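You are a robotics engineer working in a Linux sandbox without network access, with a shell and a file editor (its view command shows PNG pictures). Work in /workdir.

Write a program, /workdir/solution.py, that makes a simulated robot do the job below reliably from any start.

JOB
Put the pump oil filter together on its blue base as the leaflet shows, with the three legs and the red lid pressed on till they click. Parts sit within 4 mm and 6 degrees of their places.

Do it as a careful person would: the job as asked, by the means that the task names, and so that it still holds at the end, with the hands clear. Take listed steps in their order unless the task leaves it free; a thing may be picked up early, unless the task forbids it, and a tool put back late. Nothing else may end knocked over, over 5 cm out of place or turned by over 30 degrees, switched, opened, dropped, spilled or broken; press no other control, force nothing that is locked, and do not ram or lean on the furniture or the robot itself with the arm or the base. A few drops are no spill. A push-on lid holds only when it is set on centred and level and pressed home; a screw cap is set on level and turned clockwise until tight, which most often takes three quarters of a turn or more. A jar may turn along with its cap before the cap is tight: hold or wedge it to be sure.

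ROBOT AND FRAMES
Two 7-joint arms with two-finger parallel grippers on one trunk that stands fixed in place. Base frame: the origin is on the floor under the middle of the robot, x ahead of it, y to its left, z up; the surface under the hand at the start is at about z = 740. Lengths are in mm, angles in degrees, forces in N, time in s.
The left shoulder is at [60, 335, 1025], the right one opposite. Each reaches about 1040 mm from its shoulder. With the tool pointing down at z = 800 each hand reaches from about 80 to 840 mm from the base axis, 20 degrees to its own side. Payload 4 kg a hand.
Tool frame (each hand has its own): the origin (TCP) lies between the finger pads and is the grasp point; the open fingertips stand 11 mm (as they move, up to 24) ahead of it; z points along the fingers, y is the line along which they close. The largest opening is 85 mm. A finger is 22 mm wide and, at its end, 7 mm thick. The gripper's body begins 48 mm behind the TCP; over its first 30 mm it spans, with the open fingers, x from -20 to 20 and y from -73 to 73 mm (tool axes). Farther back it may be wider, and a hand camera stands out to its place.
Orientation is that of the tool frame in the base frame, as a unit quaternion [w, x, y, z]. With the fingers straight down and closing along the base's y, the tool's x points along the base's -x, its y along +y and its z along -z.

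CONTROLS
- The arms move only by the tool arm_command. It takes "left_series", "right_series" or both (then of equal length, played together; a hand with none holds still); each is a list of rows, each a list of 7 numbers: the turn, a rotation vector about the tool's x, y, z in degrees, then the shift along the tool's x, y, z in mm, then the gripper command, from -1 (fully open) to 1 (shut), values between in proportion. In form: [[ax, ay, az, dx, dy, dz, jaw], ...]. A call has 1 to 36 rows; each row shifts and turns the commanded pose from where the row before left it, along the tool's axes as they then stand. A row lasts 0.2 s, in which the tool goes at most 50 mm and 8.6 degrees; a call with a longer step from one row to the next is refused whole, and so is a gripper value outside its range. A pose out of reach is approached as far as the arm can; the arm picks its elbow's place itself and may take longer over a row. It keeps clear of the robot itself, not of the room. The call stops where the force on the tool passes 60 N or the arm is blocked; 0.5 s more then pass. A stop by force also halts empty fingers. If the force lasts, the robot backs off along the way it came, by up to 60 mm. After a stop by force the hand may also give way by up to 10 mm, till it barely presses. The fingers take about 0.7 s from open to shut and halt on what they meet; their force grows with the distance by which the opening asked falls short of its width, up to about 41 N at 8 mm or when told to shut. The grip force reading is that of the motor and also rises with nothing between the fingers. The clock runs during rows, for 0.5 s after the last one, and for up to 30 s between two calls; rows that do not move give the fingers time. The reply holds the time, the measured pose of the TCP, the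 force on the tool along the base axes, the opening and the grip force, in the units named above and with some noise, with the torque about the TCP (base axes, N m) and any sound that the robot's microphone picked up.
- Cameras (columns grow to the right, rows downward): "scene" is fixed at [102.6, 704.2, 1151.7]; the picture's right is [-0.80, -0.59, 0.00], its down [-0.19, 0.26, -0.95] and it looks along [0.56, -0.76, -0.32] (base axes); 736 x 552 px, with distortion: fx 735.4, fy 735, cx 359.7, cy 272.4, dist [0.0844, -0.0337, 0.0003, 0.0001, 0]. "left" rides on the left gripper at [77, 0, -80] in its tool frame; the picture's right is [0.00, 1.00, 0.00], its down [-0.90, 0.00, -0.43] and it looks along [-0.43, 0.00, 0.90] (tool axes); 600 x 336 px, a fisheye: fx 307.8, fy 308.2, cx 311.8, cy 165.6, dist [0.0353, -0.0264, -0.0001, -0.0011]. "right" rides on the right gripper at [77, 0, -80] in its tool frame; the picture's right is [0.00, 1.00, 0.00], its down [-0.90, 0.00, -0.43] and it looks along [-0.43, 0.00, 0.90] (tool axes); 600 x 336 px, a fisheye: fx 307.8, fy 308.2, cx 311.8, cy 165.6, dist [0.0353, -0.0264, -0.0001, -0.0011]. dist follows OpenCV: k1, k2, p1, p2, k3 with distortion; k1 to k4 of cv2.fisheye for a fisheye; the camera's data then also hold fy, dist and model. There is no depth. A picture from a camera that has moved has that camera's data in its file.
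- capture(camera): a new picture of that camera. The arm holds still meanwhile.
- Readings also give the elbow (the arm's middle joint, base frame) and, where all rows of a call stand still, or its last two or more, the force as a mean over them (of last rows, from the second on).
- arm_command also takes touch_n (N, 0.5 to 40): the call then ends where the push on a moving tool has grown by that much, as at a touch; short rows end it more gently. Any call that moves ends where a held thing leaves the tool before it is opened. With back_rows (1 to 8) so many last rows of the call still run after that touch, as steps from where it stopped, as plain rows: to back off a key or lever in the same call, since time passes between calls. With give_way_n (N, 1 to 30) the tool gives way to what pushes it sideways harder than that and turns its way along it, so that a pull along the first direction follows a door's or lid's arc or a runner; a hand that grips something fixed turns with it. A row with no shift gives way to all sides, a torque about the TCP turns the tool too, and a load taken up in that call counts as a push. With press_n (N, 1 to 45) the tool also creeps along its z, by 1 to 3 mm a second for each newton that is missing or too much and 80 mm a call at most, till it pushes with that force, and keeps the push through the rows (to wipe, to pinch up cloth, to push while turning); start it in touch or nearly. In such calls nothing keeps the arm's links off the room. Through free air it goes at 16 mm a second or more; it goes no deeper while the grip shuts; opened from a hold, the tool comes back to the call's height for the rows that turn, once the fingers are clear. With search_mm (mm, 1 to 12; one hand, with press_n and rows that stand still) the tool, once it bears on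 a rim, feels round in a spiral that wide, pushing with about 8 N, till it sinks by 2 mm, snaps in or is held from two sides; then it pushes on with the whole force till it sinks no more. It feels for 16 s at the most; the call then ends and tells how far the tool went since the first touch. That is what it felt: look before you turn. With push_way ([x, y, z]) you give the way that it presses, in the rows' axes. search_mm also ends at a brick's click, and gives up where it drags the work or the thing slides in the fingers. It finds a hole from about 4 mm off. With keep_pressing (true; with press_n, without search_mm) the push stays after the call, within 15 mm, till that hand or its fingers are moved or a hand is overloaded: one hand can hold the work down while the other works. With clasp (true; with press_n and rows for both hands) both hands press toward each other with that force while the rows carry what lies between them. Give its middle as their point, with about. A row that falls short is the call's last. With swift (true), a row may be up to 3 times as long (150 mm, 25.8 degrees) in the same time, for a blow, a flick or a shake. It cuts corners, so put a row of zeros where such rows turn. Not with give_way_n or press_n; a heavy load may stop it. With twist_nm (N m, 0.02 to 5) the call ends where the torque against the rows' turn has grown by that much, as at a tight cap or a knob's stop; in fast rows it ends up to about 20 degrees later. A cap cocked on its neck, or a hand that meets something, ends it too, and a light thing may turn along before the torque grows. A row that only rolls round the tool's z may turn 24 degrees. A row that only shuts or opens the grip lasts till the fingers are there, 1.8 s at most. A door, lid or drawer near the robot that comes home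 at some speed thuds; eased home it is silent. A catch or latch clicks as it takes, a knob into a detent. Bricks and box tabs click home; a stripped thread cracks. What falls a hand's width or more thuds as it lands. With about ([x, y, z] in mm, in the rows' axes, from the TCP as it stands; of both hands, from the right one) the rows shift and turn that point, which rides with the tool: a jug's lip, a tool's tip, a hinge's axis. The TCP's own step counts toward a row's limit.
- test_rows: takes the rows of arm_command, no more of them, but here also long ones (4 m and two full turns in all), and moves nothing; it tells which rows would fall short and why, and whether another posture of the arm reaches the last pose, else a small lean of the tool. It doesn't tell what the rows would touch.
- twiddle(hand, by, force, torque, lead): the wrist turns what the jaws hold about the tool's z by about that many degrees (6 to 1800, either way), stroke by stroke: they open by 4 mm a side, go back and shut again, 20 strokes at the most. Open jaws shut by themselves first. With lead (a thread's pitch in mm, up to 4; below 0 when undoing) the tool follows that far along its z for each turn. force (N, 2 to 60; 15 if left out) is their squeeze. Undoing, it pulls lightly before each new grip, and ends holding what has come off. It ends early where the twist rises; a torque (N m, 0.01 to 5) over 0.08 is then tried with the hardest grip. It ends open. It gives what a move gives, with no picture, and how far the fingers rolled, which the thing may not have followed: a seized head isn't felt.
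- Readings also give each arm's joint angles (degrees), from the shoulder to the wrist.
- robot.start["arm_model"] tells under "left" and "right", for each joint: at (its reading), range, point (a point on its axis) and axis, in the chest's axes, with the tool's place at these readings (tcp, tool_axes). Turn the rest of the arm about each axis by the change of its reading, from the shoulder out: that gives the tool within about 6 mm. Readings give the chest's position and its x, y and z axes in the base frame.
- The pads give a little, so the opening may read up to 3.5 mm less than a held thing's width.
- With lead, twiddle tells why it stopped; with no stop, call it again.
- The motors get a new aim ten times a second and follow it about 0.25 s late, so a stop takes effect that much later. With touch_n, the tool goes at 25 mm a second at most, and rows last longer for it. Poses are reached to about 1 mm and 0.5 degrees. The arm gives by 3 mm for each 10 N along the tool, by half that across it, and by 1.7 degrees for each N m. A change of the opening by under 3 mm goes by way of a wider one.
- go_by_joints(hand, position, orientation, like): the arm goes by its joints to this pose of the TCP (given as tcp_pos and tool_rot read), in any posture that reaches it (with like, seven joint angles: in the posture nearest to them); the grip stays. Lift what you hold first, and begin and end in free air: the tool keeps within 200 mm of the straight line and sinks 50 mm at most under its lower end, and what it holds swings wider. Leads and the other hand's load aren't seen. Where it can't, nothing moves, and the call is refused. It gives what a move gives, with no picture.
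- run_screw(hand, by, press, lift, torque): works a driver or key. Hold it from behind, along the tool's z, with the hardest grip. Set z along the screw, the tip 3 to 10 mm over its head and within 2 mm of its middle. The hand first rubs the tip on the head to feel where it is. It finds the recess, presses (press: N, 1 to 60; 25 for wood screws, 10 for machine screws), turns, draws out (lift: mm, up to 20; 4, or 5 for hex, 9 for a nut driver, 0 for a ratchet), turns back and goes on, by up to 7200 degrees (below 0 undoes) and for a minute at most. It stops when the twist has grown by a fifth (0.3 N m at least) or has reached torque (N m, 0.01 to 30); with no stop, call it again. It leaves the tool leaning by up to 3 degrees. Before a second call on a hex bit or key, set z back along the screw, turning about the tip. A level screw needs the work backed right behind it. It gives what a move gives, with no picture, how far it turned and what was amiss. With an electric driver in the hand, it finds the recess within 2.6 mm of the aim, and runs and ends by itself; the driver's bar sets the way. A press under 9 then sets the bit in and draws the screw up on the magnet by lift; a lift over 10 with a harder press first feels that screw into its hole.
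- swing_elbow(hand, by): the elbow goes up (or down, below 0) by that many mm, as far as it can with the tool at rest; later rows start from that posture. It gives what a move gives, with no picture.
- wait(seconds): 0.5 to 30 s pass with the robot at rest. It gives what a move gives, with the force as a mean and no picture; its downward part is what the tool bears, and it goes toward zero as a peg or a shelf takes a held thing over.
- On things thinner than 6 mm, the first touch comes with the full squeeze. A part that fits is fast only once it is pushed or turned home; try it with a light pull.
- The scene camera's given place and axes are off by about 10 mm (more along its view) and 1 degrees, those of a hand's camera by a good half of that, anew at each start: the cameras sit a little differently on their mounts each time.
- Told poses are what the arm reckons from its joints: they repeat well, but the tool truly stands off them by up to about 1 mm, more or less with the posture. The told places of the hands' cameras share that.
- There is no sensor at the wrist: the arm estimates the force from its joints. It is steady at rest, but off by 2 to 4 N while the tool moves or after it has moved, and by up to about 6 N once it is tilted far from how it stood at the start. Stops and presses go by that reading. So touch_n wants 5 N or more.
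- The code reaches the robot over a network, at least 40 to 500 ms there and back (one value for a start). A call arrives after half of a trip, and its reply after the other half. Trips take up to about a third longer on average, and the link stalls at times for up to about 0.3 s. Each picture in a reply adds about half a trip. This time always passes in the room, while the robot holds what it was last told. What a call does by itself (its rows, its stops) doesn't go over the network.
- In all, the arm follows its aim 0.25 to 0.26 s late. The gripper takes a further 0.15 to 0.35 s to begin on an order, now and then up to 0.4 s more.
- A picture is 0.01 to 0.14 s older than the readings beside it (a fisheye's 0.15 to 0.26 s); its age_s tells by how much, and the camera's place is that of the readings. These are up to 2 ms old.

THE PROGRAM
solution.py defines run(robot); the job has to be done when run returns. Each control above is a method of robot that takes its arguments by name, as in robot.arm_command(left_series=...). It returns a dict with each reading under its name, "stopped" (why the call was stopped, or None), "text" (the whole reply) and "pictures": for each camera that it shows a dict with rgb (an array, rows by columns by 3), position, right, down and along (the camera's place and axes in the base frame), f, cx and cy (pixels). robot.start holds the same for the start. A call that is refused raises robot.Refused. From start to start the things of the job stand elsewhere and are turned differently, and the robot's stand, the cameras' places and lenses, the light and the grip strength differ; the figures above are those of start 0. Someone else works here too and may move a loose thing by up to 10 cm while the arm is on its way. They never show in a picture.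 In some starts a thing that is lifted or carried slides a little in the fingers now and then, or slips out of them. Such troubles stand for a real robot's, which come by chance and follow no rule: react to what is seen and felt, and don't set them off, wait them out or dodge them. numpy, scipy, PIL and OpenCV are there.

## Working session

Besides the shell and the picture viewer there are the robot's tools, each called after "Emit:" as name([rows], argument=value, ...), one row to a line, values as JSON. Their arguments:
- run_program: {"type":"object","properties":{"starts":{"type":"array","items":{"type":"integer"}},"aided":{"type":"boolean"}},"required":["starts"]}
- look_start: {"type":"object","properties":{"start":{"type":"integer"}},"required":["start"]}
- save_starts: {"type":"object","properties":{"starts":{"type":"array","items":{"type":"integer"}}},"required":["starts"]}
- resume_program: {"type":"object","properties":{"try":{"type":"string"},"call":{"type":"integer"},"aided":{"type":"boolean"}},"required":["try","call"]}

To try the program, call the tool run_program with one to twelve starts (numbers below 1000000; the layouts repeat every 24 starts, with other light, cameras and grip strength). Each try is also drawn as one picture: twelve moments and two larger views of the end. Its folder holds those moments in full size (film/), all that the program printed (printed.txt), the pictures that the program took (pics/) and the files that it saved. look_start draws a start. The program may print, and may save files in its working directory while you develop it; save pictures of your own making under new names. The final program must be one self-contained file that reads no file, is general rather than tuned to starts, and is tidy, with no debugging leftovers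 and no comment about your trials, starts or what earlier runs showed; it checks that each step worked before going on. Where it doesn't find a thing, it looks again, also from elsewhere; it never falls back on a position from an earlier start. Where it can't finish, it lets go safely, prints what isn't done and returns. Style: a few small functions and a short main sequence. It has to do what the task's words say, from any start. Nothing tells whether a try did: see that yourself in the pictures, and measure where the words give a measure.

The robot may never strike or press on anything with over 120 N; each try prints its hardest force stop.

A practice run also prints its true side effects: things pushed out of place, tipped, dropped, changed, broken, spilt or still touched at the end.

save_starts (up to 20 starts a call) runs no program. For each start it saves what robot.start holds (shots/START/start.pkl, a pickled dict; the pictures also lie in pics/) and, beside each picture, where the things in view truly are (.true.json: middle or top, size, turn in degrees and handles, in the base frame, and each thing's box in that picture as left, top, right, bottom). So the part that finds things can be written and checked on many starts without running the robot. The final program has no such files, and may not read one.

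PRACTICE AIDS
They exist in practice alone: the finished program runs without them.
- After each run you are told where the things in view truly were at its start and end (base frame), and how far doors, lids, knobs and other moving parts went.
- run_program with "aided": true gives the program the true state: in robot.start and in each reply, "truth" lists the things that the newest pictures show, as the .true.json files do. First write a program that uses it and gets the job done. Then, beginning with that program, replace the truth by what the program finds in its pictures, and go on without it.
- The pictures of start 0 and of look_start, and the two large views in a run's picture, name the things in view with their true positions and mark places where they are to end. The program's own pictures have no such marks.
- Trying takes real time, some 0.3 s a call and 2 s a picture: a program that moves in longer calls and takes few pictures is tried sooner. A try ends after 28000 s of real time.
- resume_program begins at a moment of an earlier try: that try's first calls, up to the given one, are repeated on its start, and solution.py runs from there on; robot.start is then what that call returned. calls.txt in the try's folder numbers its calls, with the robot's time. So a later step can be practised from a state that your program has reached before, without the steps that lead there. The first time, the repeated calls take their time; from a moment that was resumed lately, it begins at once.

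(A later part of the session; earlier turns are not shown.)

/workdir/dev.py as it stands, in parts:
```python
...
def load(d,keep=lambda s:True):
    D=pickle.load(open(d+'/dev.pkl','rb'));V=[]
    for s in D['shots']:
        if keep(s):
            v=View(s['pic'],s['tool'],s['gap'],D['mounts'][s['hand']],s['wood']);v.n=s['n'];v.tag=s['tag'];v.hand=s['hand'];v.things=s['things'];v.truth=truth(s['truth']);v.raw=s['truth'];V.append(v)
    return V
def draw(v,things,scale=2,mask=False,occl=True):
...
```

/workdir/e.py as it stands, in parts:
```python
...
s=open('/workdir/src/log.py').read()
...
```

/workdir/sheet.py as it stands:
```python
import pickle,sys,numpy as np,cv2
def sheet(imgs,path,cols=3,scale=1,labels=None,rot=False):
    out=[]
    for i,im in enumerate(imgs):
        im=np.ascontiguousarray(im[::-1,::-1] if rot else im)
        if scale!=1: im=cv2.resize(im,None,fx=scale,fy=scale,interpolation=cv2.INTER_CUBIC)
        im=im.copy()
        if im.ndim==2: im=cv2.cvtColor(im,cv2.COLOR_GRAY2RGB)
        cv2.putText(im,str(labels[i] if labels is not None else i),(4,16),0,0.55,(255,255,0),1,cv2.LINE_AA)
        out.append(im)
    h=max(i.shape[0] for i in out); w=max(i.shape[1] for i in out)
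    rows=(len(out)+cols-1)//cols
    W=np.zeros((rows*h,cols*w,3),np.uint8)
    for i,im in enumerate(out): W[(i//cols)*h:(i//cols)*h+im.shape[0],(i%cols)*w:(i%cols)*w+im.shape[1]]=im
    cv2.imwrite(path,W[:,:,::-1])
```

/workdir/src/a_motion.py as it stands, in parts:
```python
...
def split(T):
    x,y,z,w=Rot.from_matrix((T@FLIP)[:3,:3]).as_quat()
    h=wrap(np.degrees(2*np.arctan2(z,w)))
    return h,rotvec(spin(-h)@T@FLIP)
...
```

Emit:
run_program(starts=[4,5,6,7,8,9,11,14], aided=true)

```text
start 4: the program ran to its end; ended at 902 s after 462 calls; force stops 0; side effects: none; picture: runs/016_start4/film.png
truly, at the start (base frame, mm): filter base middle [630.0, -134.0, 753.0], turned 23.0 degrees; catch beaker middle [453.0, 272.0, 779.0], turned -97.0 degrees; cup bracket middle [591.0, 65.0, 744.0], turned -68.0 degrees; filter cup middle [428.0, -42.0, 783.0], turned -179.0 degrees; brass strainer middle [510.0, -422.0, 745.0], turned 116.0 degrees; paper cartridge middle [479.0, -141.0, 766.0], turned -126.0 degrees; spreader disc middle [491.0, -251.0, 745.0], turned 98.0 degrees; oil funnel middle [716.0, 326.0, 768.0], turned -75.0 degrees; stand leg middle [731.0, 230.0, 813.0], turned 90.0 degrees; stand leg middle [731.0, 185.0, 813.0], turned 90.0 degrees; stand leg middle [731.0, 140.0, 813.0], turned 90.0 degrees; filter lid middle [450.0, 108.0, 754.0], turned 45.0 degrees; tall rotor middle [576.0, -500.0, 752.0], turned -90.0 degrees; short rotor middle [676.0, -500.0, 748.0], turned -90.0 degrees; tall stator middle [526.0, -600.0, 752.0], turned -90.0 degrees; short stator middle [626.0, -600.0, 748.0], turned -90.0 degrees
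truly, at the end (base frame, mm): filter base middle [630.0, -134.0, 753.0], turned 23.0 degrees; catch beaker middle [636.0, -148.0, 790.0], turned -146.0 degrees; cup bracket middle [629.0, -130.0, 861.0], turned 23.0 degrees; filter cup middle [637.0, -147.0, 886.0], turned -173.0 degrees; brass strainer middle [636.0, -147.0, 852.0], turned 128.0 degrees; paper cartridge middle [636.0, -147.0, 883.0], turned -139.0 degrees; spreader disc middle [637.0, -147.0, 914.0], turned 108.0 degrees; oil funnel middle [637.0, -147.0, 957.0], turned -118.0 degrees; stand leg middle [594.0, -194.0, 812.0], turned -36.0 degrees; stand leg middle [611.0, -91.0, 812.0], turned 96.0 degrees; stand leg middle [697.0, -150.0, 812.0], turned 67.0 degrees; filter lid middle [637.0, -147.0, 934.0], turned 43.0 degrees; tall rotor middle [576.0, -500.0, 752.0], turned -90.0 degrees; tall stator middle [526.0, -600.0, 752.0], turned -90.0 degrees; short stator middle [626.0, -600.0, 748.0], turned -90.0 degrees; short rotor middle [676.0, -500.0, 748.0], turned -90.0 degrees
62: the leg slipped out
91: the fingers missed the leg
134: the leg is not where it was
214: the leg slipped out
293: the cup slipped out
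332: the strainer is not where it was
376: the cartridge slipped out
462: The filter is put together.

start 5: the program ran to its end; ended at 921 s after 402 calls; force stops 0; side effects: none; picture: runs/016_start5/film.png
truly, at the start (base frame, mm): filter base middle [705.0, 33.0, 753.0], turned -14.0 degrees; catch beaker middle [719.0, 310.0, 779.0], turned 107.0 degrees; cup bracket middle [445.0, 60.0, 744.0], turned -41.0 degrees; filter cup middle [685.0, -150.0, 783.0], turned -127.0 degrees; brass strainer middle [690.0, 218.0, 745.0], turned 74.0 degrees; paper cartridge middle [579.0, -124.0, 766.0], turned -119.0 degrees; spreader disc middle [705.0, -285.0, 745.0], turned -172.0 degrees; oil funnel middle [571.0, 347.0, 768.0], turned 52.0 degrees; stand leg middle [781.0, 330.0, 813.0], turned 90.0 degrees; stand leg middle [781.0, 285.0, 813.0], turned 90.0 degrees; stand leg middle [781.0, 240.0, 813.0], turned 90.0 degrees; filter lid middle [587.0, -241.0, 754.0], turned -156.0 degrees; tall rotor middle [626.0, -400.0, 752.0], turned -90.0 degrees; short rotor middle [726.0, -400.0, 748.0], turned -90.0 degrees; tall stator middle [576.0, -500.0, 752.0], turned -90.0 degrees; short stator middle [676.0, -500.0, 748.0], turned -90.0 degrees
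truly, at the end (base frame, mm): filter base middle [705.0, 33.0, 753.0], turned -14.0 degrees; catch beaker middle [702.0, 18.0, 790.0], turned 97.0 degrees; cup bracket middle [445.0, 60.0, 744.0], turned -41.0 degrees; filter cup middle [685.0, -150.0, 783.0], turned -127.0 degrees; brass strainer middle [690.0, 218.0, 745.0], turned 74.0 degrees; paper cartridge middle [579.0, -124.0, 766.0], turned -119.0 degrees; spreader disc middle [705.0, -285.0, 745.0], turned -172.0 degrees; oil funnel middle [571.0, 347.0, 768.0], turned 52.0 degrees; stand leg middle [676.0, 326.0, 801.0], turned 83.0 degrees; stand leg middle [567.0, 217.0, 801.0], turned 79.0 degrees; stand leg middle [807.0, 101.0, 753.0], turned -158.0 degrees; filter lid middle [587.0, -241.0, 754.0], turned -156.0 degrees; tall stator middle [576.0, -500.0, 752.0], turned -90.0 degrees; tall rotor middle [626.0, -400.0, 752.0], turned -90.0 degrees; end cover middle [571.0, -660.0, 749.0], turned -90.0 degrees; short stator middle [676.0, -500.0, 748.0], turned -90.0 degrees
62: the leg slipped out
94: the leg slipped out
146: the leg is not where it was
180: the leg has to be looked for
216: the leg has to be looked for
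240: the leg is not where it was
272: the leg is not where it was
306: the leg has to be looked for
342: the leg has to be looked for
366: the leg is not where it was
402: Not done: leg, leg, leg, bracket, cup, strainer, cartridge, spreader, lid, funnel

start 6: the program ran to its end; ended at 1397 s after 628 calls; force stops 1, the hardest at 60 N; side effects: none; picture: runs/016_start6/film.png
truly, at the start (base frame, mm): filter base middle [669.0, -43.0, 753.0], turned -20.0 degrees; catch beaker middle [666.0, 396.0, 779.0], turned -151.0 degrees; cup bracket middle [522.0, 139.0, 744.0], turned 80.0 degrees; filter cup middle [651.0, -205.0, 783.0], turned 57.0 degrees; brass strainer middle [515.0, -77.0, 745.0], turned -21.0 degrees; paper cartridge middle [502.0, 13.0, 766.0], turned -169.0 degrees; spreader disc middle [501.0, -157.0, 745.0], turned -157.0 degrees; oil funnel middle [475.0, 120.0, 768.0], turned -23.0 degrees; stand leg middle [731.0, 280.0, 813.0], turned 90.0 degrees; stand leg middle [731.0, 235.0, 813.0], turned 90.0 degrees; stand leg middle [731.0, 190.0, 813.0], turned 90.0 degrees; filter lid middle [418.0, -59.0, 754.0], turned 92.0 degrees; tall rotor middle [576.0, -450.0, 752.0], turned -90.0 degrees; short rotor middle [676.0, -450.0, 748.0], turned -90.0 degrees; tall stator middle [526.0, -550.0, 752.0], turned -90.0 degrees; short stator middle [626.0, -550.0, 748.0], turned -90.0 degrees
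truly, at the end (base frame, mm): filter base middle [666.0, -41.0, 753.0], turned -18.0 degrees; catch beaker middle [661.0, -55.0, 790.0], turned -75.0 degrees; cup bracket middle [667.0, -37.0, 861.0], turned -18.0 degrees; filter cup middle [634.0, -192.0, 769.0], turned -27.0 degrees; brass strainer middle [515.0, -77.0, 745.0], turned -21.0 degrees; paper cartridge middle [502.0, 13.0, 766.0], turned -169.0 degrees; spreader disc middle [501.0, -157.0, 745.0], turned -157.0 degrees; oil funnel middle [732.0, 130.0, 781.0], turned -15.0 degrees; stand leg middle [600.0, -62.0, 812.0], turned 104.0 degrees; stand leg middle [681.0, 3.0, 812.0], turned 49.0 degrees; stand leg middle [706.0, -98.0, 812.0], turned 111.0 degrees; filter lid middle [418.0, -59.0, 754.0], turned 92.0 degrees; tall stator middle [526.0, -550.0, 752.0], turned -90.0 degrees; tall rotor middle [576.0, -450.0, 752.0], turned -90.0 degrees; short stator middle [626.0, -550.0, 748.0], turned -90.0 degrees; short rotor middle [676.0, -450.0, 748.0], turned -90.0 degrees
44: the beaker slipped out
91: the beaker is not where it was
187: the leg slipped out
270: the cup slipped out
320: the cup is not where it was
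350: the cup is not where it was
381: the cup is not where it was
410: the cup is not where it was
439: the cup is not where it was
468: the cup is not where it was
496: the cup is not where it was
524: the cup is not where it was
553: the cup is not where it was
582: the cup is not where it was
610: the cup is not where it was
628: Not done: cup, strainer, cartridge, spreader, lid, funnel

start 7: the program ran to its end; ended at 2029 s after 1057 calls; force stops 0; side effects: none; picture: runs/016_start7/film.png
truly, at the start (base frame, mm): filter base middle [437.0, -11.0, 753.0], turned 89.0 degrees; catch beaker middle [674.0, 282.0, 779.0], turned -12.0 degrees; cup bracket middle [440.0, 206.0, 744.0], turned 83.0 degrees; filter cup middle [664.0, -290.0, 783.0], turned 180.0 degrees; brass strainer middle [635.0, -189.0, 745.0], turned -38.0 degrees; paper cartridge middle [665.0, 29.0, 766.0], turned 169.0 degrees; spreader disc middle [652.0, 161.0, 745.0], turned -49.0 degrees; oil funnel middle [577.0, 286.0, 768.0], turned 102.0 degrees; stand leg middle [731.0, 330.0, 813.0], turned 90.0 degrees; stand leg middle [731.0, 285.0, 813.0], turned 90.0 degrees; stand leg middle [731.0, 240.0, 813.0], turned 90.0 degrees; filter lid middle [580.0, -66.0, 754.0], turned 137.0 degrees; tall rotor middle [576.0, -400.0, 752.0], turned -90.0 degrees; short rotor middle [676.0, -400.0, 748.0], turned -90.0 degrees; tall stator middle [526.0, -500.0, 752.0], turned -90.0 degrees; short stator middle [626.0, -500.0, 748.0], turned -90.0 degrees
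truly, at the end (base frame, mm): filter base middle [437.0, -11.0, 753.0], turned 89.0 degrees; catch beaker middle [453.0, -12.0, 790.0], turned -8.0 degrees; cup bracket middle [440.0, 206.0, 744.0], turned 83.0 degrees; filter cup middle [664.0, -290.0, 783.0], turned 180.0 degrees; brass strainer middle [635.0, -189.0, 745.0], turned -38.0 degrees; paper cartridge middle [665.0, 29.0, 766.0], turned 169.0 degrees; spreader disc middle [652.0, 161.0, 745.0], turned -49.0 degrees; oil funnel middle [577.0, 286.0, 768.0], turned 102.0 degrees; stand leg middle [479.0, 44.0, 812.0], turned 89.0 degrees; stand leg middle [371.0, 23.0, 759.0], turned -104.0 degrees; stand leg middle [390.0, -10.0, 812.0], turned 91.0 degrees; filter lid middle [580.0, -66.0, 754.0], turned 137.0 degrees; tall stator middle [526.0, -500.0, 752.0], turned -90.0 degrees; tall rotor middle [576.0, -400.0, 752.0], turned -90.0 degrees; short stator middle [626.0, -500.0, 748.0], turned -90.0 degrees; end cover middle [521.0, -660.0, 749.0], turned -90.0 degrees
61: the leg slipped out
95: the leg has to be looked for
131: the leg has to be looked for
166: the leg is not where it was
218: the leg is not where it was
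263: the leg slipped out
297: the leg has to be looked for
333: the leg has to be looked for
369: the leg has to be looked for
405: the leg has to be looked for
441: the leg has to be looked for
477: the leg has to be looked for
513: the leg has to be looked for
549: the leg has to be looked for
585: the leg has to be looked for
639: the leg has to be looked for
673: the leg has to be looked for
709: the leg has to be looked for
733: the leg is not where it was
767: the leg has to be looked for
803: the leg has to be looked for
839: the leg has to be looked for
875: the leg has to be looked for
911: the leg has to be looked for
947: the leg has to be looked for
983: the leg has to be looked for
1019: the leg has to be looked for
1057: Not done: leg, bracket, cup, strainer, cartridge, spreader, lid, funnel

start 8: the program ran to its end; ended at 641 s after 325 calls; force stops 0; side effects: none; picture: runs/016_start8/film.png
truly, at the start (base frame, mm): filter base middle [652.0, -1.0, 753.0], turned 105.0 degrees; catch beaker middle [579.0, 298.0, 779.0], turned 127.0 degrees; cup bracket middle [401.0, 122.0, 744.0], turned 41.0 degrees; filter cup middle [367.0, -52.0, 783.0], turned 48.0 degrees; brass strainer middle [514.0, -74.0, 745.0], turned 1.0 degrees; paper cartridge middle [578.0, 147.0, 766.0], turned -7.0 degrees; spreader disc middle [495.0, -189.0, 745.0], turned 19.0 degrees; oil funnel middle [451.0, 53.0, 768.0], turned 69.0 degrees; stand leg middle [731.0, 380.0, 813.0], turned 90.0 degrees; stand leg middle [731.0, 335.0, 813.0], turned 90.0 degrees; stand leg middle [731.0, 290.0, 813.0], turned 90.0 degrees; filter lid middle [642.0, -267.0, 754.0], turned 175.0 degrees; tall rotor middle [576.0, -350.0, 752.0], turned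 -90.0 degrees; short rotor middle [676.0, -350.0, 748.0], turned -90.0 degrees; tall stator middle [526.0, -450.0, 752.0], turned -90.0 degrees; short stator middle [626.0, -450.0, 748.0], turned -90.0 degrees
truly, at the end (base frame, mm): filter base middle [652.0, -2.0, 753.0], turned 105.0 degrees; catch beaker middle [667.0, 2.0, 790.0], turned 119.0 degrees; cup bracket middle [650.0, -3.0, 861.0], turned -75.0 degrees; filter cup middle [668.0, 2.0, 886.0], turned 54.0 degrees; brass strainer middle [668.0, 1.0, 852.0], turned 17.0 degrees; paper cartridge middle [669.0, 2.0, 883.0], turned -75.0 degrees; spreader disc middle [669.0, 2.0, 914.0], turned 33.0 degrees; oil funnel middle [669.0, 2.0, 957.0], turned 72.0 degrees; stand leg middle [706.0, -45.0, 812.0], turned -161.0 degrees; stand leg middle [606.0, -14.0, 812.0], turned 87.0 degrees; stand leg middle [677.0, 63.0, 812.0], turned 92.0 degrees; filter lid middle [668.0, 2.0, 934.0], turned -177.0 degrees; tall stator middle [526.0, -450.0, 752.0], turned -90.0 degrees; tall rotor middle [576.0, -350.0, 752.0], turned -90.0 degrees; end cover middle [521.0, -610.0, 749.0], turned -90.0 degrees; short stator middle [626.0, -450.0, 748.0], turned -90.0 degrees
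95: the leg slipped out
189: the bracket slipped out
325: The filter is put together.

start 9: the program ran to its end; ended at 1523 s after 719 calls; force stops 0; side effects: none; picture: runs/016_start9/film.png
truly, at the start (base frame, mm): filter base middle [665.0, -118.0, 753.0], turned 9.0 degrees; catch beaker middle [631.0, 284.0, 779.0], turned -17.0 degrees; cup bracket middle [594.0, 60.0, 744.0], turned -99.0 degrees; filter cup middle [440.0, -263.0, 783.0], turned 147.0 degrees; brass strainer middle [429.0, 30.0, 745.0], turned -91.0 degrees; paper cartridge middle [765.0, -288.0, 766.0], turned -39.0 degrees; spreader disc middle [510.0, -132.0, 745.0], turned 0.0 degrees; oil funnel middle [660.0, 66.0, 768.0], turned -161.0 degrees; stand leg middle [731.0, 280.0, 813.0], turned 90.0 degrees; stand leg middle [731.0, 235.0, 813.0], turned 90.0 degrees; stand leg middle [731.0, 190.0, 813.0], turned 90.0 degrees; filter lid middle [615.0, -336.0, 754.0], turned -169.0 degrees; tall rotor middle [576.0, -450.0, 752.0], turned -90.0 degrees; short rotor middle [676.0, -450.0, 748.0], turned -90.0 degrees; tall stator middle [526.0, -550.0, 752.0], turned -90.0 degrees; short stator middle [626.0, -550.0, 748.0], turned -90.0 degrees
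truly, at the end (base frame, mm): filter base middle [665.0, -118.0, 753.0], turned 9.0 degrees; catch beaker middle [668.0, -133.0, 790.0], turned -20.0 degrees; cup bracket middle [665.0, -115.0, 861.0], turned 9.0 degrees; filter cup middle [669.0, -133.0, 886.0], turned 153.0 degrees; paper cartridge middle [670.0, -133.0, 883.0], turned -41.0 degrees; spreader disc middle [670.0, -133.0, 914.0], turned 0.0 degrees; oil funnel middle [658.0, 76.0, 757.0], turned -160.0 degrees; stand leg middle [616.0, -168.0, 812.0], turned 98.0 degrees; stand leg middle [658.0, -72.0, 812.0], turned 101.0 degrees; stand leg middle [727.0, -150.0, 812.0], turned 125.0 degrees; filter lid middle [669.0, -133.0, 934.0], turned -168.0 degrees; tall stator middle [526.0, -550.0, 752.0], turned -90.0 degrees; tall rotor middle [576.0, -450.0, 752.0], turned -90.0 degrees; short stator middle [626.0, -550.0, 748.0], turned -90.0 degrees; short rotor middle [676.0, -450.0, 748.0], turned -90.0 degrees; end cover middle [521.0, -710.0, 749.0], turned -90.0 degrees
45: the beaker slipped out
160: the leg slipped out
304: the funnel did not go into its place
341: the funnel did not go into its place
377: the funnel did not go into its place
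413: the funnel did not go into its place
449: the funnel did not go into its place
486: the funnel did not go into its place
522: the funnel did not go into its place
558: the funnel did not go into its place
594: the funnel did not go into its place
631: the funnel did not go into its place
667: the funnel did not go into its place
703: the funnel did not go into its place
719: Not done: funnel

start 11: the program ran to its end; ended at 896 s after 419 calls; force stops 0; side effects: none; picture: runs/016_start11/film.png
truly, at the start (base frame, mm): filter base middle [675.0, 36.0, 753.0], turned -91.0 degrees; catch beaker middle [497.0, -33.0, 779.0], turned 127.0 degrees; cup bracket middle [613.0, 213.0, 744.0], turned -75.0 degrees; filter cup middle [695.0, -109.0, 783.0], turned -110.0 degrees; brass strainer middle [589.0, -147.0, 745.0], turned -110.0 degrees; paper cartridge middle [808.0, -186.0, 766.0], turned 53.0 degrees; spreader disc middle [360.0, -210.0, 745.0], turned 149.0 degrees; oil funnel middle [725.0, 424.0, 768.0], turned -7.0 degrees; stand leg middle [731.0, 330.0, 813.0], turned 90.0 degrees; stand leg middle [731.0, 285.0, 813.0], turned 90.0 degrees; stand leg middle [731.0, 240.0, 813.0], turned 90.0 degrees; filter lid middle [485.0, -136.0, 754.0], turned 113.0 degrees; tall rotor middle [576.0, -400.0, 752.0], turned -90.0 degrees; short rotor middle [676.0, -400.0, 748.0], turned -90.0 degrees; tall stator middle [526.0, -500.0, 752.0], turned -90.0 degrees; filter leaflet middle [871.0, 98.0, 873.0], turned -90.0 degrees
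truly, at the end (base frame, mm): filter base middle [675.0, 36.0, 753.0], turned -91.0 degrees; catch beaker middle [661.0, 36.0, 790.0], turned 131.0 degrees; cup bracket middle [679.0, 35.0, 861.0], turned -91.0 degrees; filter cup middle [662.0, 35.0, 886.0], turned -105.0 degrees; paper cartridge middle [661.0, 35.0, 883.0], turned 55.0 degrees; spreader disc middle [662.0, 34.0, 914.0], turned 160.0 degrees; oil funnel middle [662.0, 35.0, 957.0], turned -37.0 degrees; stand leg middle [635.0, 92.0, 812.0], turned -108.0 degrees; stand leg middle [722.0, 35.0, 812.0], turned 52.0 degrees; stand leg middle [633.0, -20.0, 812.0], turned 97.0 degrees; filter lid middle [662.0, 35.0, 934.0], turned 119.0 degrees; tall stator middle [526.0, -500.0, 752.0], turned -90.0 degrees; tall rotor middle [576.0, -400.0, 752.0], turned -90.0 degrees; short stator middle [626.0, -500.0, 748.0], turned -90.0 degrees; end cover middle [521.0, -660.0, 749.0], turned -90.0 degrees; short rotor middle [676.0, -400.0, 748.0], turned -90.0 degrees
45: the beaker slipped out
118: the leg slipped out
140: there is no way to take the leg
162: there is no way to take the leg
184: there is no way to take the leg
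206: there is no way to take the leg
283: the bracket is not where it was
419: The filter is put together.

start 14: the program ran to its end; ended at 760 s after 320 calls; force stops 0; side effects: none; picture: runs/016_start14/film.png
truly, at the start (base frame, mm): filter base middle [665.0, 52.0, 753.0], turned 64.0 degrees; catch beaker middle [739.0, 446.0, 779.0], turned 94.0 degrees; cup bracket middle [550.0, 274.0, 744.0], turned 176.0 degrees; filter cup middle [517.0, 86.0, 783.0], turned 104.0 degrees; brass strainer middle [557.0, -316.0, 745.0], turned -131.0 degrees; paper cartridge middle [402.0, -135.0, 766.0], turned -167.0 degrees; spreader disc middle [695.0, -210.0, 745.0], turned -138.0 degrees; oil funnel middle [480.0, 305.0, 757.0], turned 45.0 degrees; stand leg middle [731.0, 330.0, 813.0], turned 90.0 degrees; stand leg middle [731.0, 285.0, 813.0], turned 90.0 degrees; stand leg middle [731.0, 240.0, 813.0], turned 90.0 degrees; filter lid middle [502.0, -66.0, 754.0], turned -107.0 degrees; tall rotor middle [576.0, -400.0, 752.0], turned -90.0 degrees; short rotor middle [676.0, -400.0, 748.0], turned -90.0 degrees; tall stator middle [526.0, -500.0, 752.0], turned -90.0 degrees; short stator middle [626.0, -500.0, 748.0], turned -90.0 degrees
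truly, at the end (base frame, mm): filter base middle [665.0, 52.0, 753.0], turned 64.0 degrees; catch beaker middle [679.0, 46.0, 790.0], turned 91.0 degrees; cup bracket middle [550.0, 274.0, 744.0], turned 176.0 degrees; filter cup middle [517.0, 86.0, 783.0], turned 104.0 degrees; brass strainer middle [557.0, -316.0, 745.0], turned -131.0 degrees; paper cartridge middle [402.0, -135.0, 766.0], turned -167.0 degrees; spreader disc middle [695.0, -210.0, 745.0], turned -138.0 degrees; oil funnel middle [480.0, 305.0, 757.0], turned 45.0 degrees; stand leg middle [731.0, 330.0, 813.0], turned 90.0 degrees; stand leg middle [731.0, 285.0, 813.0], turned 90.0 degrees; stand leg middle [770.0, 86.0, 748.0], turned 5.0 degrees; filter lid middle [502.0, -66.0, 754.0], turned -107.0 degrees; tall stator middle [526.0, -500.0, 752.0], turned -90.0 degrees; tall rotor middle [576.0, -400.0, 752.0], turned -90.0 degrees; short stator middle [626.0, -500.0, 748.0], turned -90.0 degrees; end cover middle [521.0, -660.0, 749.0], turned -90.0 degrees
62: the leg slipped out
84: there is no way to take the leg
106: there is no way to take the leg
128: there is no way to take the leg
150: there is no way to take the leg
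172: there is no way to take the leg
194: there is no way to take the leg
216: there is no way to take the leg
238: there is no way to take the leg
260: there is no way to take the leg
282: there is no way to take the leg
304: there is no way to take the leg
320: Not done: leg, leg, leg, bracket, cup, strainer, cartridge, spreader, lid, funnel
```

```bash
cd /workdir && export OMP_NUM_THREADS=1 && cat > F <<'E'
#!/bin/bash
# L without the routine rechecks of other parts
./L $1 $2 $3 $5 | grep -E "$4|!!|PLAN|lower|INSPECT|^[0-9]+ [lr] " | cut -c1-${W:-135}
E
chmod +x F; ./F 016_start9 255 345 funnel; ./L 016_start9 255 290 a | grep -E "^[0-9]+ [lr] " | sed -E 's/q \[[^]]*\]//' | head -24; cat > t17.py <<'E'
from dev import *
def pick(d,ns,scale=1,over=False):
    V=load('runs/'+d,lambda s:s['n'] in ns)
    return [draw(v,[x for x in v.things if over and x[0] in over],scale) for v in V],[f'{d[4:]} {v.n}' for v in V]
if __name__=='__main__':
    I=[];Lb=[]
    for a in sys.argv[2:]:
        d,ns,*o=a.split(':');i,l=pick(d,[int(n) for n in ns.split(',')],1,o);I+=i;Lb+=l
    sheet(I,'tmp/a.png',int(sys.argv[1]),labels=Lb)
E
```

```text
261 lower True off [0.2 0.1 1. ] spreader@[ 668.4 -132.3 929. ] t0.1 ERR[ -0.6 0.7 -36.1] t0
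266 INSPECT None True False spreader@[ 669.2 -132. 909.7] t0.2 ERR[-0.8 0.1 0.6] t0 off [ 0.8 0.1 -0.3]
266 == PLAN lid right grasp [ 0. 0. 21.] lean 0 head -44 seat
276 lower True off [-0.4 -0.4 0.5] lid@[ 668.6 -132.3 921. ] t0.1 ERR[ -1.5 0.7 -44.1] t0
282 INSPECT None True True lid@[ 668.9 -132.4 920.3] t0.6 ERR[-0.2 0.6 -0. ] t0 off [-0.2 -0.3 -0.7]
290 settle 0.73 funnel@[661.4 62.3 744.4] t63.0 ERR[-3.8 4.5 27. ] t62
290 settle 0.24 funnel@[646.9 137.5 744.4] t63.0 ERR[-0.8 19.3 27. ] t62
290 settle 0.23 funnel@[656.5 106.3 740. ] t0.0 ERR[ 0.5 18.3 27. ] t62
290 CLOSER funnel@[661.4 62.3 744.4] t63.0 ERR[-3.8 4.5 27. ] t62
290 == PLAN funnel left grasp [-8. 0. 62.5] lean 39 head 102 seat
292 recheck 0.91 funnel@[662.7 62.5 744.4] t63.0 ERR[-2.7 4.7 27. ] t62 moved [1.3 0.2 0. ]
295 recheck 0.77 funnel@[662.8 61.4 744.4] t63.0 ERR[-2.4 3.6 27. ] t62 moved [ 0. -1.1 0. ]
298 in_fingers 0.83 funnel@[ 667.9 -132. 985.7] t1.2 ERR[-1.6 -0. 0.6] t1 moved [-0.3 -0. 0.5]
300 in_fingers 0.87 funnel@[660.8 64.3 776.9] t62.7 ERR[-3.1 4.5 27.7] t62 moved [0.1 0.2 0.1]
302 lower True off [1.2 0. 0.5] funnel@[661.4 62.3 744.4] t63.0 ERR[-2.8 2.5 -5. ] t62
304 !! the funnel did not go into its place
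318 recheck 0.64 funnel@[661.1 62.6 744.4] t63.0 ERR[-4.1 4.7 26. ] t63 moved [-0.3 0.2 0. ]
326 settle 0.74 funnel@[661.6 61.9 744.4] t63.0 ERR[-4.1 4.1 26. ] t63
326 settle 0.24 funnel@[645.9 137.2 744.4] t63.0 ERR[-1.2 19. 26. ] t63
326 settle 0.22 funnel@[655.9 106.7 740. ] t0.0 ERR[-0.1 18.7 26. ] t63
326 CLOSER funnel@[661.6 61.9 744.4] t63.0 ERR[-4.1 4.1 26. ] t63
326 == PLAN funnel left grasp [-10.5 0. 62.6] lean 31 head 102 seat
328 recheck 0.90 funnel@[662. 62.7 744.4] t63.0 ERR[-3.5 4.8 26. ] t63 moved [0.4 0.7 0. ]
331 recheck 0.85 funnel@[662.3 62.1 744.4] t63.0 ERR[-3.4 4.3 26. ] t63 moved [ 0.3 -0.6 0. ]
335 in_fingers 0.79 funnel@[ 667.7 -132.4 986.1] t0.9 ERR[-0.7 0.3 2. ] t1 moved [-0.2 -0.1 1.5]
337 in_fingers 0.86 funnel@[661.4 61.9 776.5] t62.8 ERR[-4.1 6. 27.3] t63 moved [ 0.2 -0.3 0.1]
339 lower True off [ 0.2 -0.1 1.2] funnel@[661.6 61.9 744.4] t63.0 ERR[-4.1 6.1 -5. ] t63
341 !! the funnel did not go into its place
255 r shift.take 13 {'touch_n': 8} [ 505.8 -132.7 765.5] F [-0.2 -1.4 1. ] gap 66.4  
257 r take.grip 1 [ 506. -132.7 765.8] F [ 0. -2.2 2.2] gap 43.2  
258 r bring.travel 29 [ 666. -133.4 990.7] F [-0.5 -0.8 -0.6] gap 43.2  
260 r lower 3 [ 666. -133.1 987.3] F [-0.2 -2.3 0.1] gap 43.2  
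261 r lower 13 {'touch_n': 8} [ 665.9 -132.8 955.7] F [-0.3 -1.5 1.2] gap 43.2  
262 r shift.grip 1 [ 666. -132.9 955.9] F [-0.4 -0.8 1. ] gap 56.0  
263 r shift.rise 6 [ 665.8 -132.1 1025.2] F [ 0.7 -1.6 -0.4] gap 56.0  
265 r inspect.look_from 5 [ 683.7 -220.4 1084.5] F [ 0.9 -0.7 0.7] gap 56.0  
267 r take.travel 19 [ 614.7 -336.9 831. ] F [ 0.1 0.3 -1.4] gap 82.0  
269 r shift.take 3 [ 614.4 -335.2 805.7] F [-0.3 -1. 0.2] gap 82.0  
270 r shift.take 12 {'touch_n': 8} [ 614.1 -335.6 761.7] F [ 0.4 -2. 1.1] gap 82.0  
272 r take.grip 1 [ 614.5 -335.5 761.6] F [ 1. -1. 0.1] gap 59.6  
273 r bring.travel 33 [ 669.2 -132.2 986.2] F [-0.2 -1.3 0.1] gap 59.6  
275 r lower 3 [ 670.2 -132.5 983.4] F [-0.3 -0.2 -0.3] gap 59.6  
276 r lower 23 {'touch_n': 8} [ 668.6 -133.3 942.9] F [-0.8 0.3 0. ] gap 59.6  STOP touch 
277 r assemble.shift 13 {'touch_n': 35} [ 669.2 -133.2 938.2] F [-7.5 -3.3 21.4] gap 59.6  snap
278 r shift.grip 1 [ 669.6 -132.8 937.9] F [-0.5 -1.4 -1.1] gap 72.4  
279 r shift.rise 6 [ 669.4 -133.5 992.6] F [-0.9 -1.8 -0.3] gap 72.4  
281 r inspect.look_from 5 [ 613.8 -204.3 1051.8] F [-0.7 -1.4 0.3] gap 72.4  
283 r make_way.park 12 [ 400. -449.7 1051.1] F [-1.3 -0.2 -2.3] gap 72.4  
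285 l look_closer.travel 17 [614.7 171.3 842. ] F [-0.3 0.4 -0.1] gap 84.8  
287 l look_closer.travel 7 [632.4 83. 842.7] F [-0.7 0.3 1. ] gap 84.8  
289 l look_closer.travel 9 [648.8 -5.1 928.1] F [-0.1 1.1 -0.5] gap 84.8  
```

```bash
cd /workdir && export OMP_NUM_THREADS=1 && ./L 016_start9 297 300 a | cut -c1-150; ./L 016_start9 334 337 | cut -c1-150; python t17.py 3 016_start9:298:base:bracket 016_start14:70,72,74,80,82,84:leg 016_start11:136,138:leg
```

```text
297 l bring.travel 33 [ 661.5 -126.4 1048.1] F [ 0.9 -1. 0.8] gap 54.5 q [36 48 -2 39 2 68 -2] 
298 in_fingers 0.83 funnel@[ 667.9 -132. 985.7] t1.2 ERR[-1.6 -0. 0.6] t1 moved [-0.3 -0. 0.5]
299 l bring.travel 33 [650.2 115.2 811.9] F [ 0.6 -1.3 0.3] gap 54.5 q [ -2 53 -8 84 -48 44 -69] 
300 in_fingers 0.87 funnel@[660.8 64.3 776.9] t62.7 ERR[-3.1 4.5 27.7] t62 moved [0.1 0.2 0.1]
335 in_fingers 0.79 funnel@[ 667.7 -132.4 986.1] t0.9 ERR[-0.7 0.3 2. ] t1 moved [-0.2 -0.1 1.5]
335 recheck 0.16 bracket@[ 666.9 -133.1 856.2] t0.1 ERR[-1. -0.5 0.1] t0 moved [-1. -0.4 0. ]
337 in_fingers 0.86 funnel@[661.4 61.9 776.5] t62.8 ERR[-4.1 6. 27.3] t63 moved [ 0.2 -0.3 0.1]
```

View /workdir/tmp/a.png

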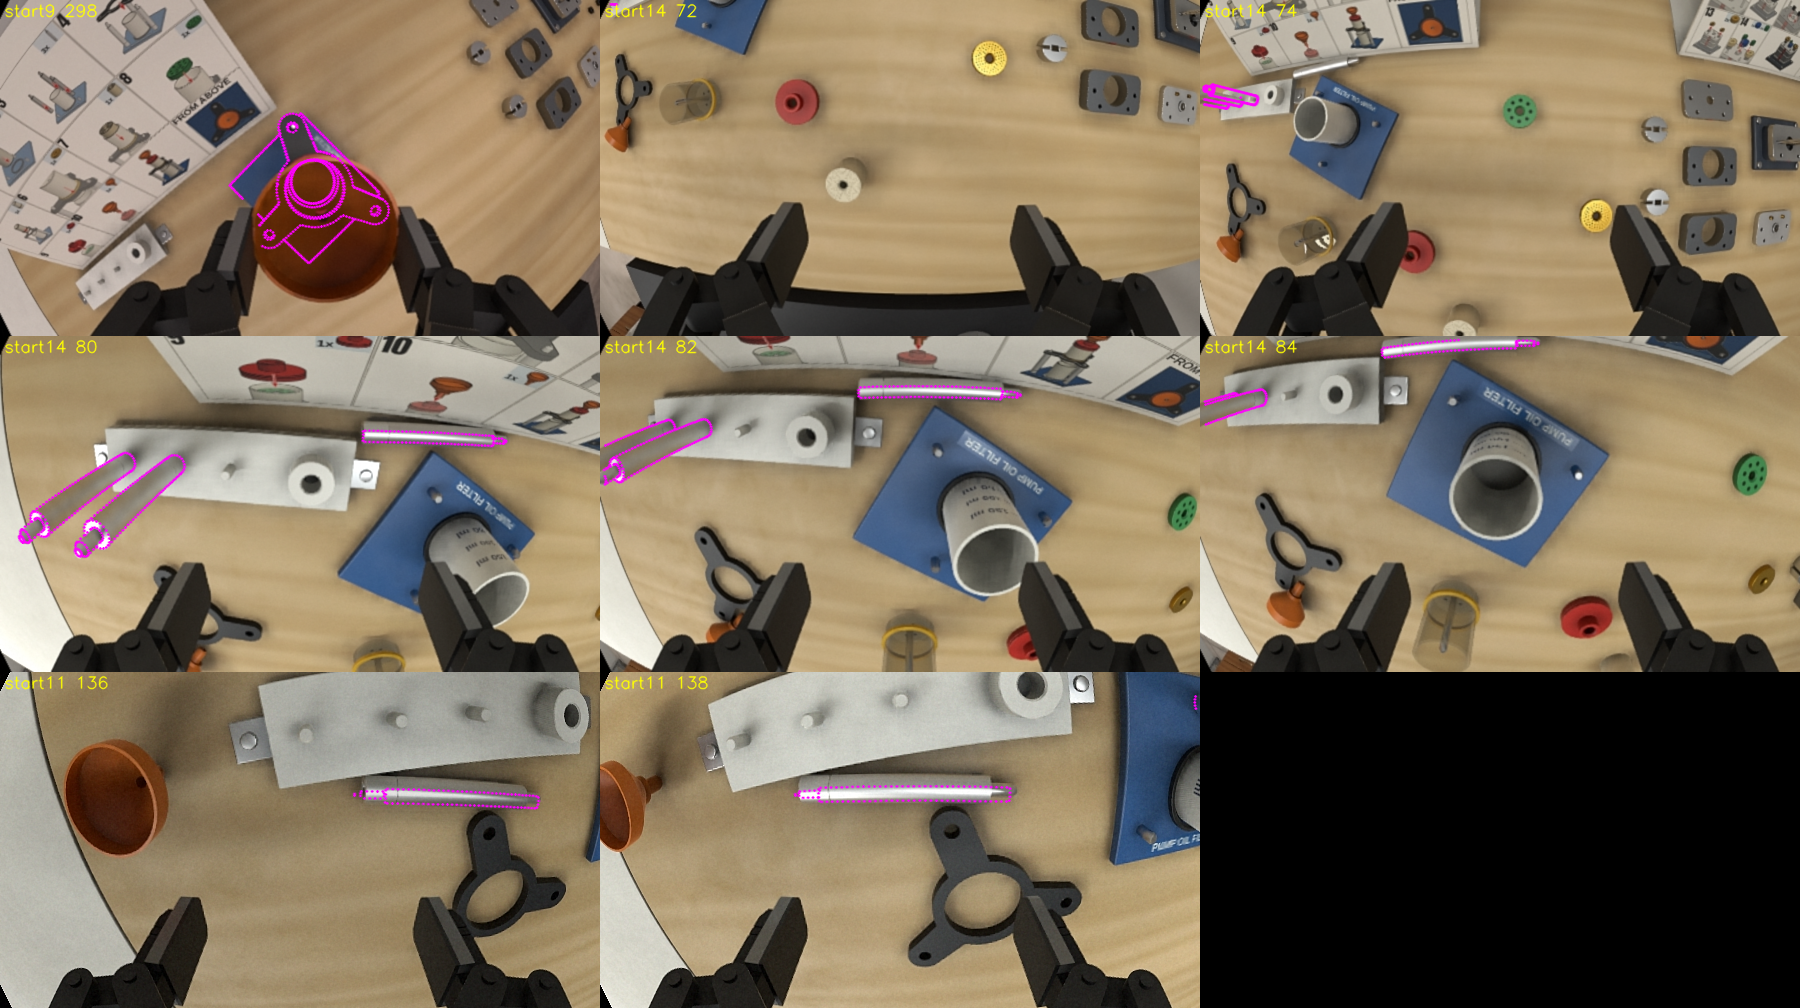

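```bash
cd /workdir && export OMP_NUM_THREADS=1 && ./F 016_start5 55 250 leg | grep -v "recheck 0.[6-9]"; echo; ./F 016_start7 55 340 leg | grep -v "recheck 0.[6-9]"
```

```text
58 !! DROP row 11 of 32 [761.3 115.4 885.8]
62 !! the leg slipped out
76 recheck 0.25 leg@[764.2 252.1 752. ] t0.0 ERR[-16.8 -32.9 0. ] t0 moved [-16.6 12.7 0. ]
76 detect 0.62 leg@[770.7 150.4 748. ] t90.0 ERR[-0.9 0.6 0. ] t82
84 settle 0.56 leg@[774.9 151.6 748. ] t90.0 ERR[1.3 1.6 0. ] t82
84 settle 0.48 leg@[782.7 28.4 748. ] t90.0 ERR[ 2.1 0.3 -0. ] t82
84 settle 0.52 leg@[784.5 78.4 750. ] t0.0 ERR[ 7.5 -10.6 10. ] t82
84 CLOSER leg@[773.3 175.5 748. ] t90.0 ERR[-0.2 25.6 0. ] t82
84 == PLAN leg left grasp [-16.7 0. 54.4] lean 46 head -86 to [484.7 277.2 748. ] t90
94 !! the leg slipped out
108 recheck 0.28 leg@[790.3 186.4 748. ] t90.0 ERR[-13.3 24.5 5. ] t97 moved [17. 10.9 -0. ]
108 detect 0.48 leg@[944.2 513.1 748. ] t90.0 ERR[102.1 182.5 -12. ] t0
128 recheck 0.29 leg@[783.7 236. 752. ] t0.0 ERR[ 2.7 -49. 0. ] t0 moved [ 2.5 -4.8 0. ]
128 detect 0.80 leg@[781.4 286.1 740. ] t0.0 ERR[ 0.4 1.1 -12. ] t0
128 == PLAN leg left grasp [-6.6 0. 90.1] lean 16 head 33 to [566. 218. 740.] t0
140 lower True off [ 0.8 -0.9 -0.4] leg@[566. 218. 740.] t0.0 ERR[ -0. -0. -31.] t0
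142 == PLAN leg left grasp [-6.6 0. 90.1] lean 16 head 28 seat
144 recheck 0.15 leg@[797.9 291.6 740. ] t0.0 ERR[ 16.9 -38.4 -12. ] t0 moved [16.5 5.6 -0. ]
146 !! the leg is not where it was
160 recheck 0.26 leg@[795.8 307.5 740. ] t0.0 ERR[ 14.8 -22.5 -12. ] t0 moved [-2.1 15.9 0. ]
160 detect 0.46 leg@[935.8 513.3 748. ] t90.0 ERR[ 93.8 182.6 -12. ] t0
180 recheck 0.26 leg@[784.5 236.3 752. ] t0.0 ERR[ 3.5 -93.7 0. ] t0 moved [ 3.2 -4.2 -0. ]
180 detect 0.35 leg@[937.5 508. 748. ] t90.0 ERR[ 95.5 179.7 -12. ] t0
180 !! the leg has to be looked for
196 recheck 0.19 leg@[764. 239.8 752. ] t0.0 ERR[-17. -90.2 0. ] t0 moved [-17.3 -0.7 0. ]
196 detect 0.46 leg@[896.2 512.9 748. ] t90.0 ERR[ 54.2 182.4 -12. ] t0
216 recheck 0.25 leg@[784.3 236.1 752. ] t0.0 ERR[ 3.3 -93.9 0. ] t0 moved [ 3. -4.5 -0. ]
216 detect 0.39 leg@[ 850. -535.8 740. ] t0.0 ERR[ 43. -636.8 5. ] t97
216 !! the leg has to be looked for
232 recheck 0.17 leg@[784. 233.7 752. ] t0.0 ERR[ 3. -96.3 0. ] t0 moved [ 2.6 -6.7 0. ]
232 detect 0.52 leg@[811.7 512.1 748. ] t90.0 ERR[ 91.7 182.2 -12. ] t0
240 settle 0.18 leg@[827.3 522.2 748. ] t90.0 ERR[107.3 192.2 -12. ] t0
240 settle 0.15 leg@[936.9 522.9 748. ] t90.0 ERR[ 94.9 191.6 -12. ] t0
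240 settle 0.35 leg@[882.7 513.8 740. ] t0.0 ERR[101.7 183.8 -12. ] t0
240 !! the leg is not where it was

57 !! DROP row 7 of 30 [682.1 202.4 875.4]
61 !! the leg slipped out
75 recheck 0.42 leg@[716.7 242.5 752. ] t0.0 ERR[ 3.7 16.5 -0. ] t0 moved [-14.3 3.2 -0. ]
75 detect 0.43 leg@[945.6 513.2 748. ] t90.0 ERR[153.6 182.6 -12. ] t0
95 recheck 0.43 leg@[717. 242.2 752. ] t0.0 ERR[ 4. 16.2 -0. ] t0 moved [-13.6 2.1 -0. ]
95 detect 0.35 leg@[773.6 232.6 748. ] t90.0 ERR[ 61.1 -54.4 -12. ] t0
95 !! the leg has to be looked for
111 recheck 0.41 leg@[716.1 242.6 752. ] t0.0 ERR[ 3.1 16.6 -0. ] t0 moved [-14.5 2.4 -0. ]
111 detect 0.42 leg@[936.6 513.1 748. ] t90.0 ERR[144.6 182.6 -12. ] t0
131 recheck 0.44 leg@[716.2 242.9 752. ] t0.0 ERR[ 3.2 16.9 -0. ] t0 moved [-14.4 2.7 -0. ]
131 detect 0.35 leg@[773.1 232.5 748. ] t90.0 ERR[ 60.8 -54.5 -12. ] t0
131 !! the leg has to be looked for
147 recheck 0.41 leg@[718.2 241.7 752. ] t0.0 ERR[ 5.2 15.7 -0. ] t0 moved [-12.3 1.5 -0. ]
147 detect 0.72 leg@[730.7 330.3 740. ] t0.0 ERR[ -0.3 0.3 -12. ] t0
147 == PLAN leg left grasp [ 0. 0. 88.] lean 0 head -40 to [412. 328. 740.] t0
160 lower True off [-0.4 -0.2 2.4] leg@[412. 328. 740.] t0.0 ERR[ -1. 1. -30.] t0
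162 == PLAN leg left grasp [ 0. 0. 88.] lean 0 head 47 seat
164 recheck 0.20 leg@[738.6 318.8 740. ] t0.0 ERR[ 7.6 33.8 -12. ] t0 moved [ 7.9 -11.5 0. ]
166 !! the leg is not where it was
180 recheck 0.47 leg@[725.3 303. 740. ] t0.0 ERR[ -5.7 18. -12. ] t0 moved [-13.4 -15.7 0. ]
180 detect 0.40 leg@[932.3 513.1 748. ] t90.0 ERR[140.3 227.5 -12. ] t0
200 recheck 0.45 leg@[717.1 241.6 752. ] t0.0 ERR[ 4.1 15.6 -0. ] t0 moved [-13.5 1.4 -0. ]
200 detect 0.89 leg@[730.4 285.1 740. ] t0.0 ERR[ -0.6 0.1 -12. ] t0
200 == PLAN leg left grasp [ 0. 0. 88.] lean 0 head -7 to [562. 184. 740.] t0
212 lower True off [0.4 0.2 0.2] leg@[562. 184. 740.] t0.0 ERR[ -0. -0. -31.] t0
214 == PLAN leg left grasp [-3.3 0. 89.3] lean 8 head 2 seat
216 recheck 0.18 leg@[739.9 283.7 740. ] t0.0 ERR[ 26.9 57.7 -12. ] t0 moved [ 9.5 -1.4 0. ]
218 !! the leg is not where it was
232 recheck 0.24 leg@[752.8 292.4 740. ] t0.0 ERR[ 39.8 66.4 -12. ] t0 moved [12.9 8.7 -0. ]
232 detect 0.72 leg@[416.7 323.5 751. ] t0.0 ERR[ 3.7 -3.5 11. ] t0
232 == PLAN leg left grasp [-6.6 0. 98.1] lean 16 head -41 seat
245 lower True off [ 1.8 -0.3 11.2] leg@[479.1 43.3 751. ] t0.0 ERR[ 1.1 -1.7 -40. ] t0
250 INSPECT None True True leg@[479.2 43.2 751.1] t0.3 ERR[-0.1 -0.9 0.1] t0 off [-0.1 -0.3 0.1]
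250 == PLAN leg left grasp [ 0. 0. 88.] lean 0 head -10 seat
263 INSPECT None False False None off False
263 !! the leg slipped out
277 recheck 0.29 leg@[720.4 273.1 752. ] t0.0 ERR[ 7.4 47.1 -0. ] t0 moved [-10.3 -12. -0. ]
277 detect 0.43 leg@[767.3 512.9 748. ] t90.0 ERR[115.3 286.4 -12. ] t0
277 recheck 0.08 leg@[409.7 333.3 740. ] t0.0 ERR[-69.3 289.3 -11. ] t0 moved [-1.8 5. 0. ]
277 detect 0.43 leg@[767.3 512.9 748. ] t90.0 ERR[115.3 286.4 -12. ] t0
297 recheck 0.25 leg@[725. 269.1 752. ] t0.0 ERR[12. 43.1 -0. ] t0 moved [ -5.7 -15.9 -0. ]
297 detect 0.36 leg@[773.3 231.4 748. ] t90.0 ERR[ 61.1 -55.6 -12. ] t0
297 recheck 0.17 leg@[748. 314. 752.] t0.0 ERR[35. 88. 0.] t0 moved [ 17.3 -16.1 0. ]
297 detect 0.36 leg@[773.3 231.4 748. ] t90.0 ERR[ 61.1 -55.6 -12. ] t0
297 !! the leg has to be looked for
313 recheck 0.31 leg@[720.3 273. 752. ] t0.0 ERR[ 7.3 47. -0. ] t0 moved [-10.1 -12.2 -0. ]
313 detect 0.41 leg@[ 700.5 -585.8 751. ] t0.0 ERR[ 221.5 -629.8 -0. ] t0
313 recheck 0.16 leg@[746.7 314.5 752. ] t0.0 ERR[33.7 88.5 0. ] t0 moved [ 16.4 -15.8 -0. ]
313 detect 0.41 leg@[ 700.5 -585.8 751. ] t0.0 ERR[ 221.5 -629.8 -0. ] t0
333 recheck 0.24 leg@[720.2 271.9 752. ] t0.0 ERR[ 7.2 45.9 -0. ] t0 moved [-10.2 -13.4 -0. ]
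333 detect 0.35 leg@[773.3 233.7 748. ] t90.0 ERR[ 61.1 -53.3 -12. ] t0
333 recheck 0.17 leg@[748.1 314.2 752. ] t0.0 ERR[35.1 88.1 0. ] t0 moved [ 17.8 -16.1 0. ]
333 detect 0.35 leg@[773.3 233.7 748. ] t90.0 ERR[ 61.1 -53.3 -12. ] t0
333 !! the leg has to be looked for
```

```bash
cd /workdir && export OMP_NUM_THREADS=1 && ./L 016_start5 84 94 a | grep -E "^[0-9]+ [lr] " | sed -E 's/q \[[^]]*\]//' | cut -c1-150; ./L 016_start7 250 263 a | sed -E 's/q \[[^]]*\]//' | cut -c1-150; python t17.py 3 016_start5:80,82,84,86,89,100,102 016_start7:65,67,269,271,1029,1031,1033,1035
```

```text
85 l take.travel 19 [776.2 121.2 869.5] F [ 0. -0.8 -1. ] gap 27.9  
87 l shift.take 4 [777.6 121.1 809.6] F [-0.9 -1.2 -1.5] gap 27.9  
88 l shift.take 12 {'touch_n': 8} [775.9 121.2 765.2] F [-0.8 -0.9 -1.3] gap 27.9  
90 l take.grip 1 [776.7 121.6 765.9] F [-0.5 0.2 0.3] gap 15.6  
91 l bring.travel 27 [733.6 139.6 828.4] F [-1.2 -0.7 -1.4] gap 0.0  STOP stopped in row 9 (left hand): the held thing left the tool; the comman
93 l shift.grip 1 [733.2 139.4 828.7] F [-0.5 -0.7 -1.2] gap 27.9  
94 l shift.rise 6 [733.1 139. 898.6] F [-0.8 -1.5 -1.7] gap 27.9  
250 INSPECT None True True leg@[479.2 43.2 751.1] t0.3 ERR[-0.1 -0.9 0.1] t0 off [-0.1 -0.3 0.1]
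250 == PLAN leg left grasp [ 0. 0. 88.] lean 0 head -10 seat
251 l take.travel 9 [561.9 183.8 928.5] F [0.9 0.5 0. ] gap 28.1  
253 l shift.take 4 [562.6 183.9 873.3] F [ 1.4 0.5 -1.1] gap 28.1  
254 l shift.take 13 {'touch_n': 8} [561.9 184.2 828.3] F [-0.1 -1.9 0.4] gap 28.1  
256 l take.grip 1 [562. 184.2 828.3] F [-0.5 -2.1 -0.1] gap 15.7  
257 l bring.travel 33 [389.3 -10. 889.8] F [ 0.1 -0.8 -1.2] gap 8.1  
259 l shift.grip 1 [389.4 -10.1 890. ] F [ 0.6 -1.4 -0.5] gap 27.5  
260 l shift.rise 6 [388.7 -10.5 960.4] F [-1. -0.4 -0.1] gap 27.5  
262 l inspect.look_from 5 [ 416.5 75.1 1020.7] F [ 0.1 -1.5 -1.2] gap 27.5  
263 INSPECT None False False None off False
263 !! the leg slipped out
```

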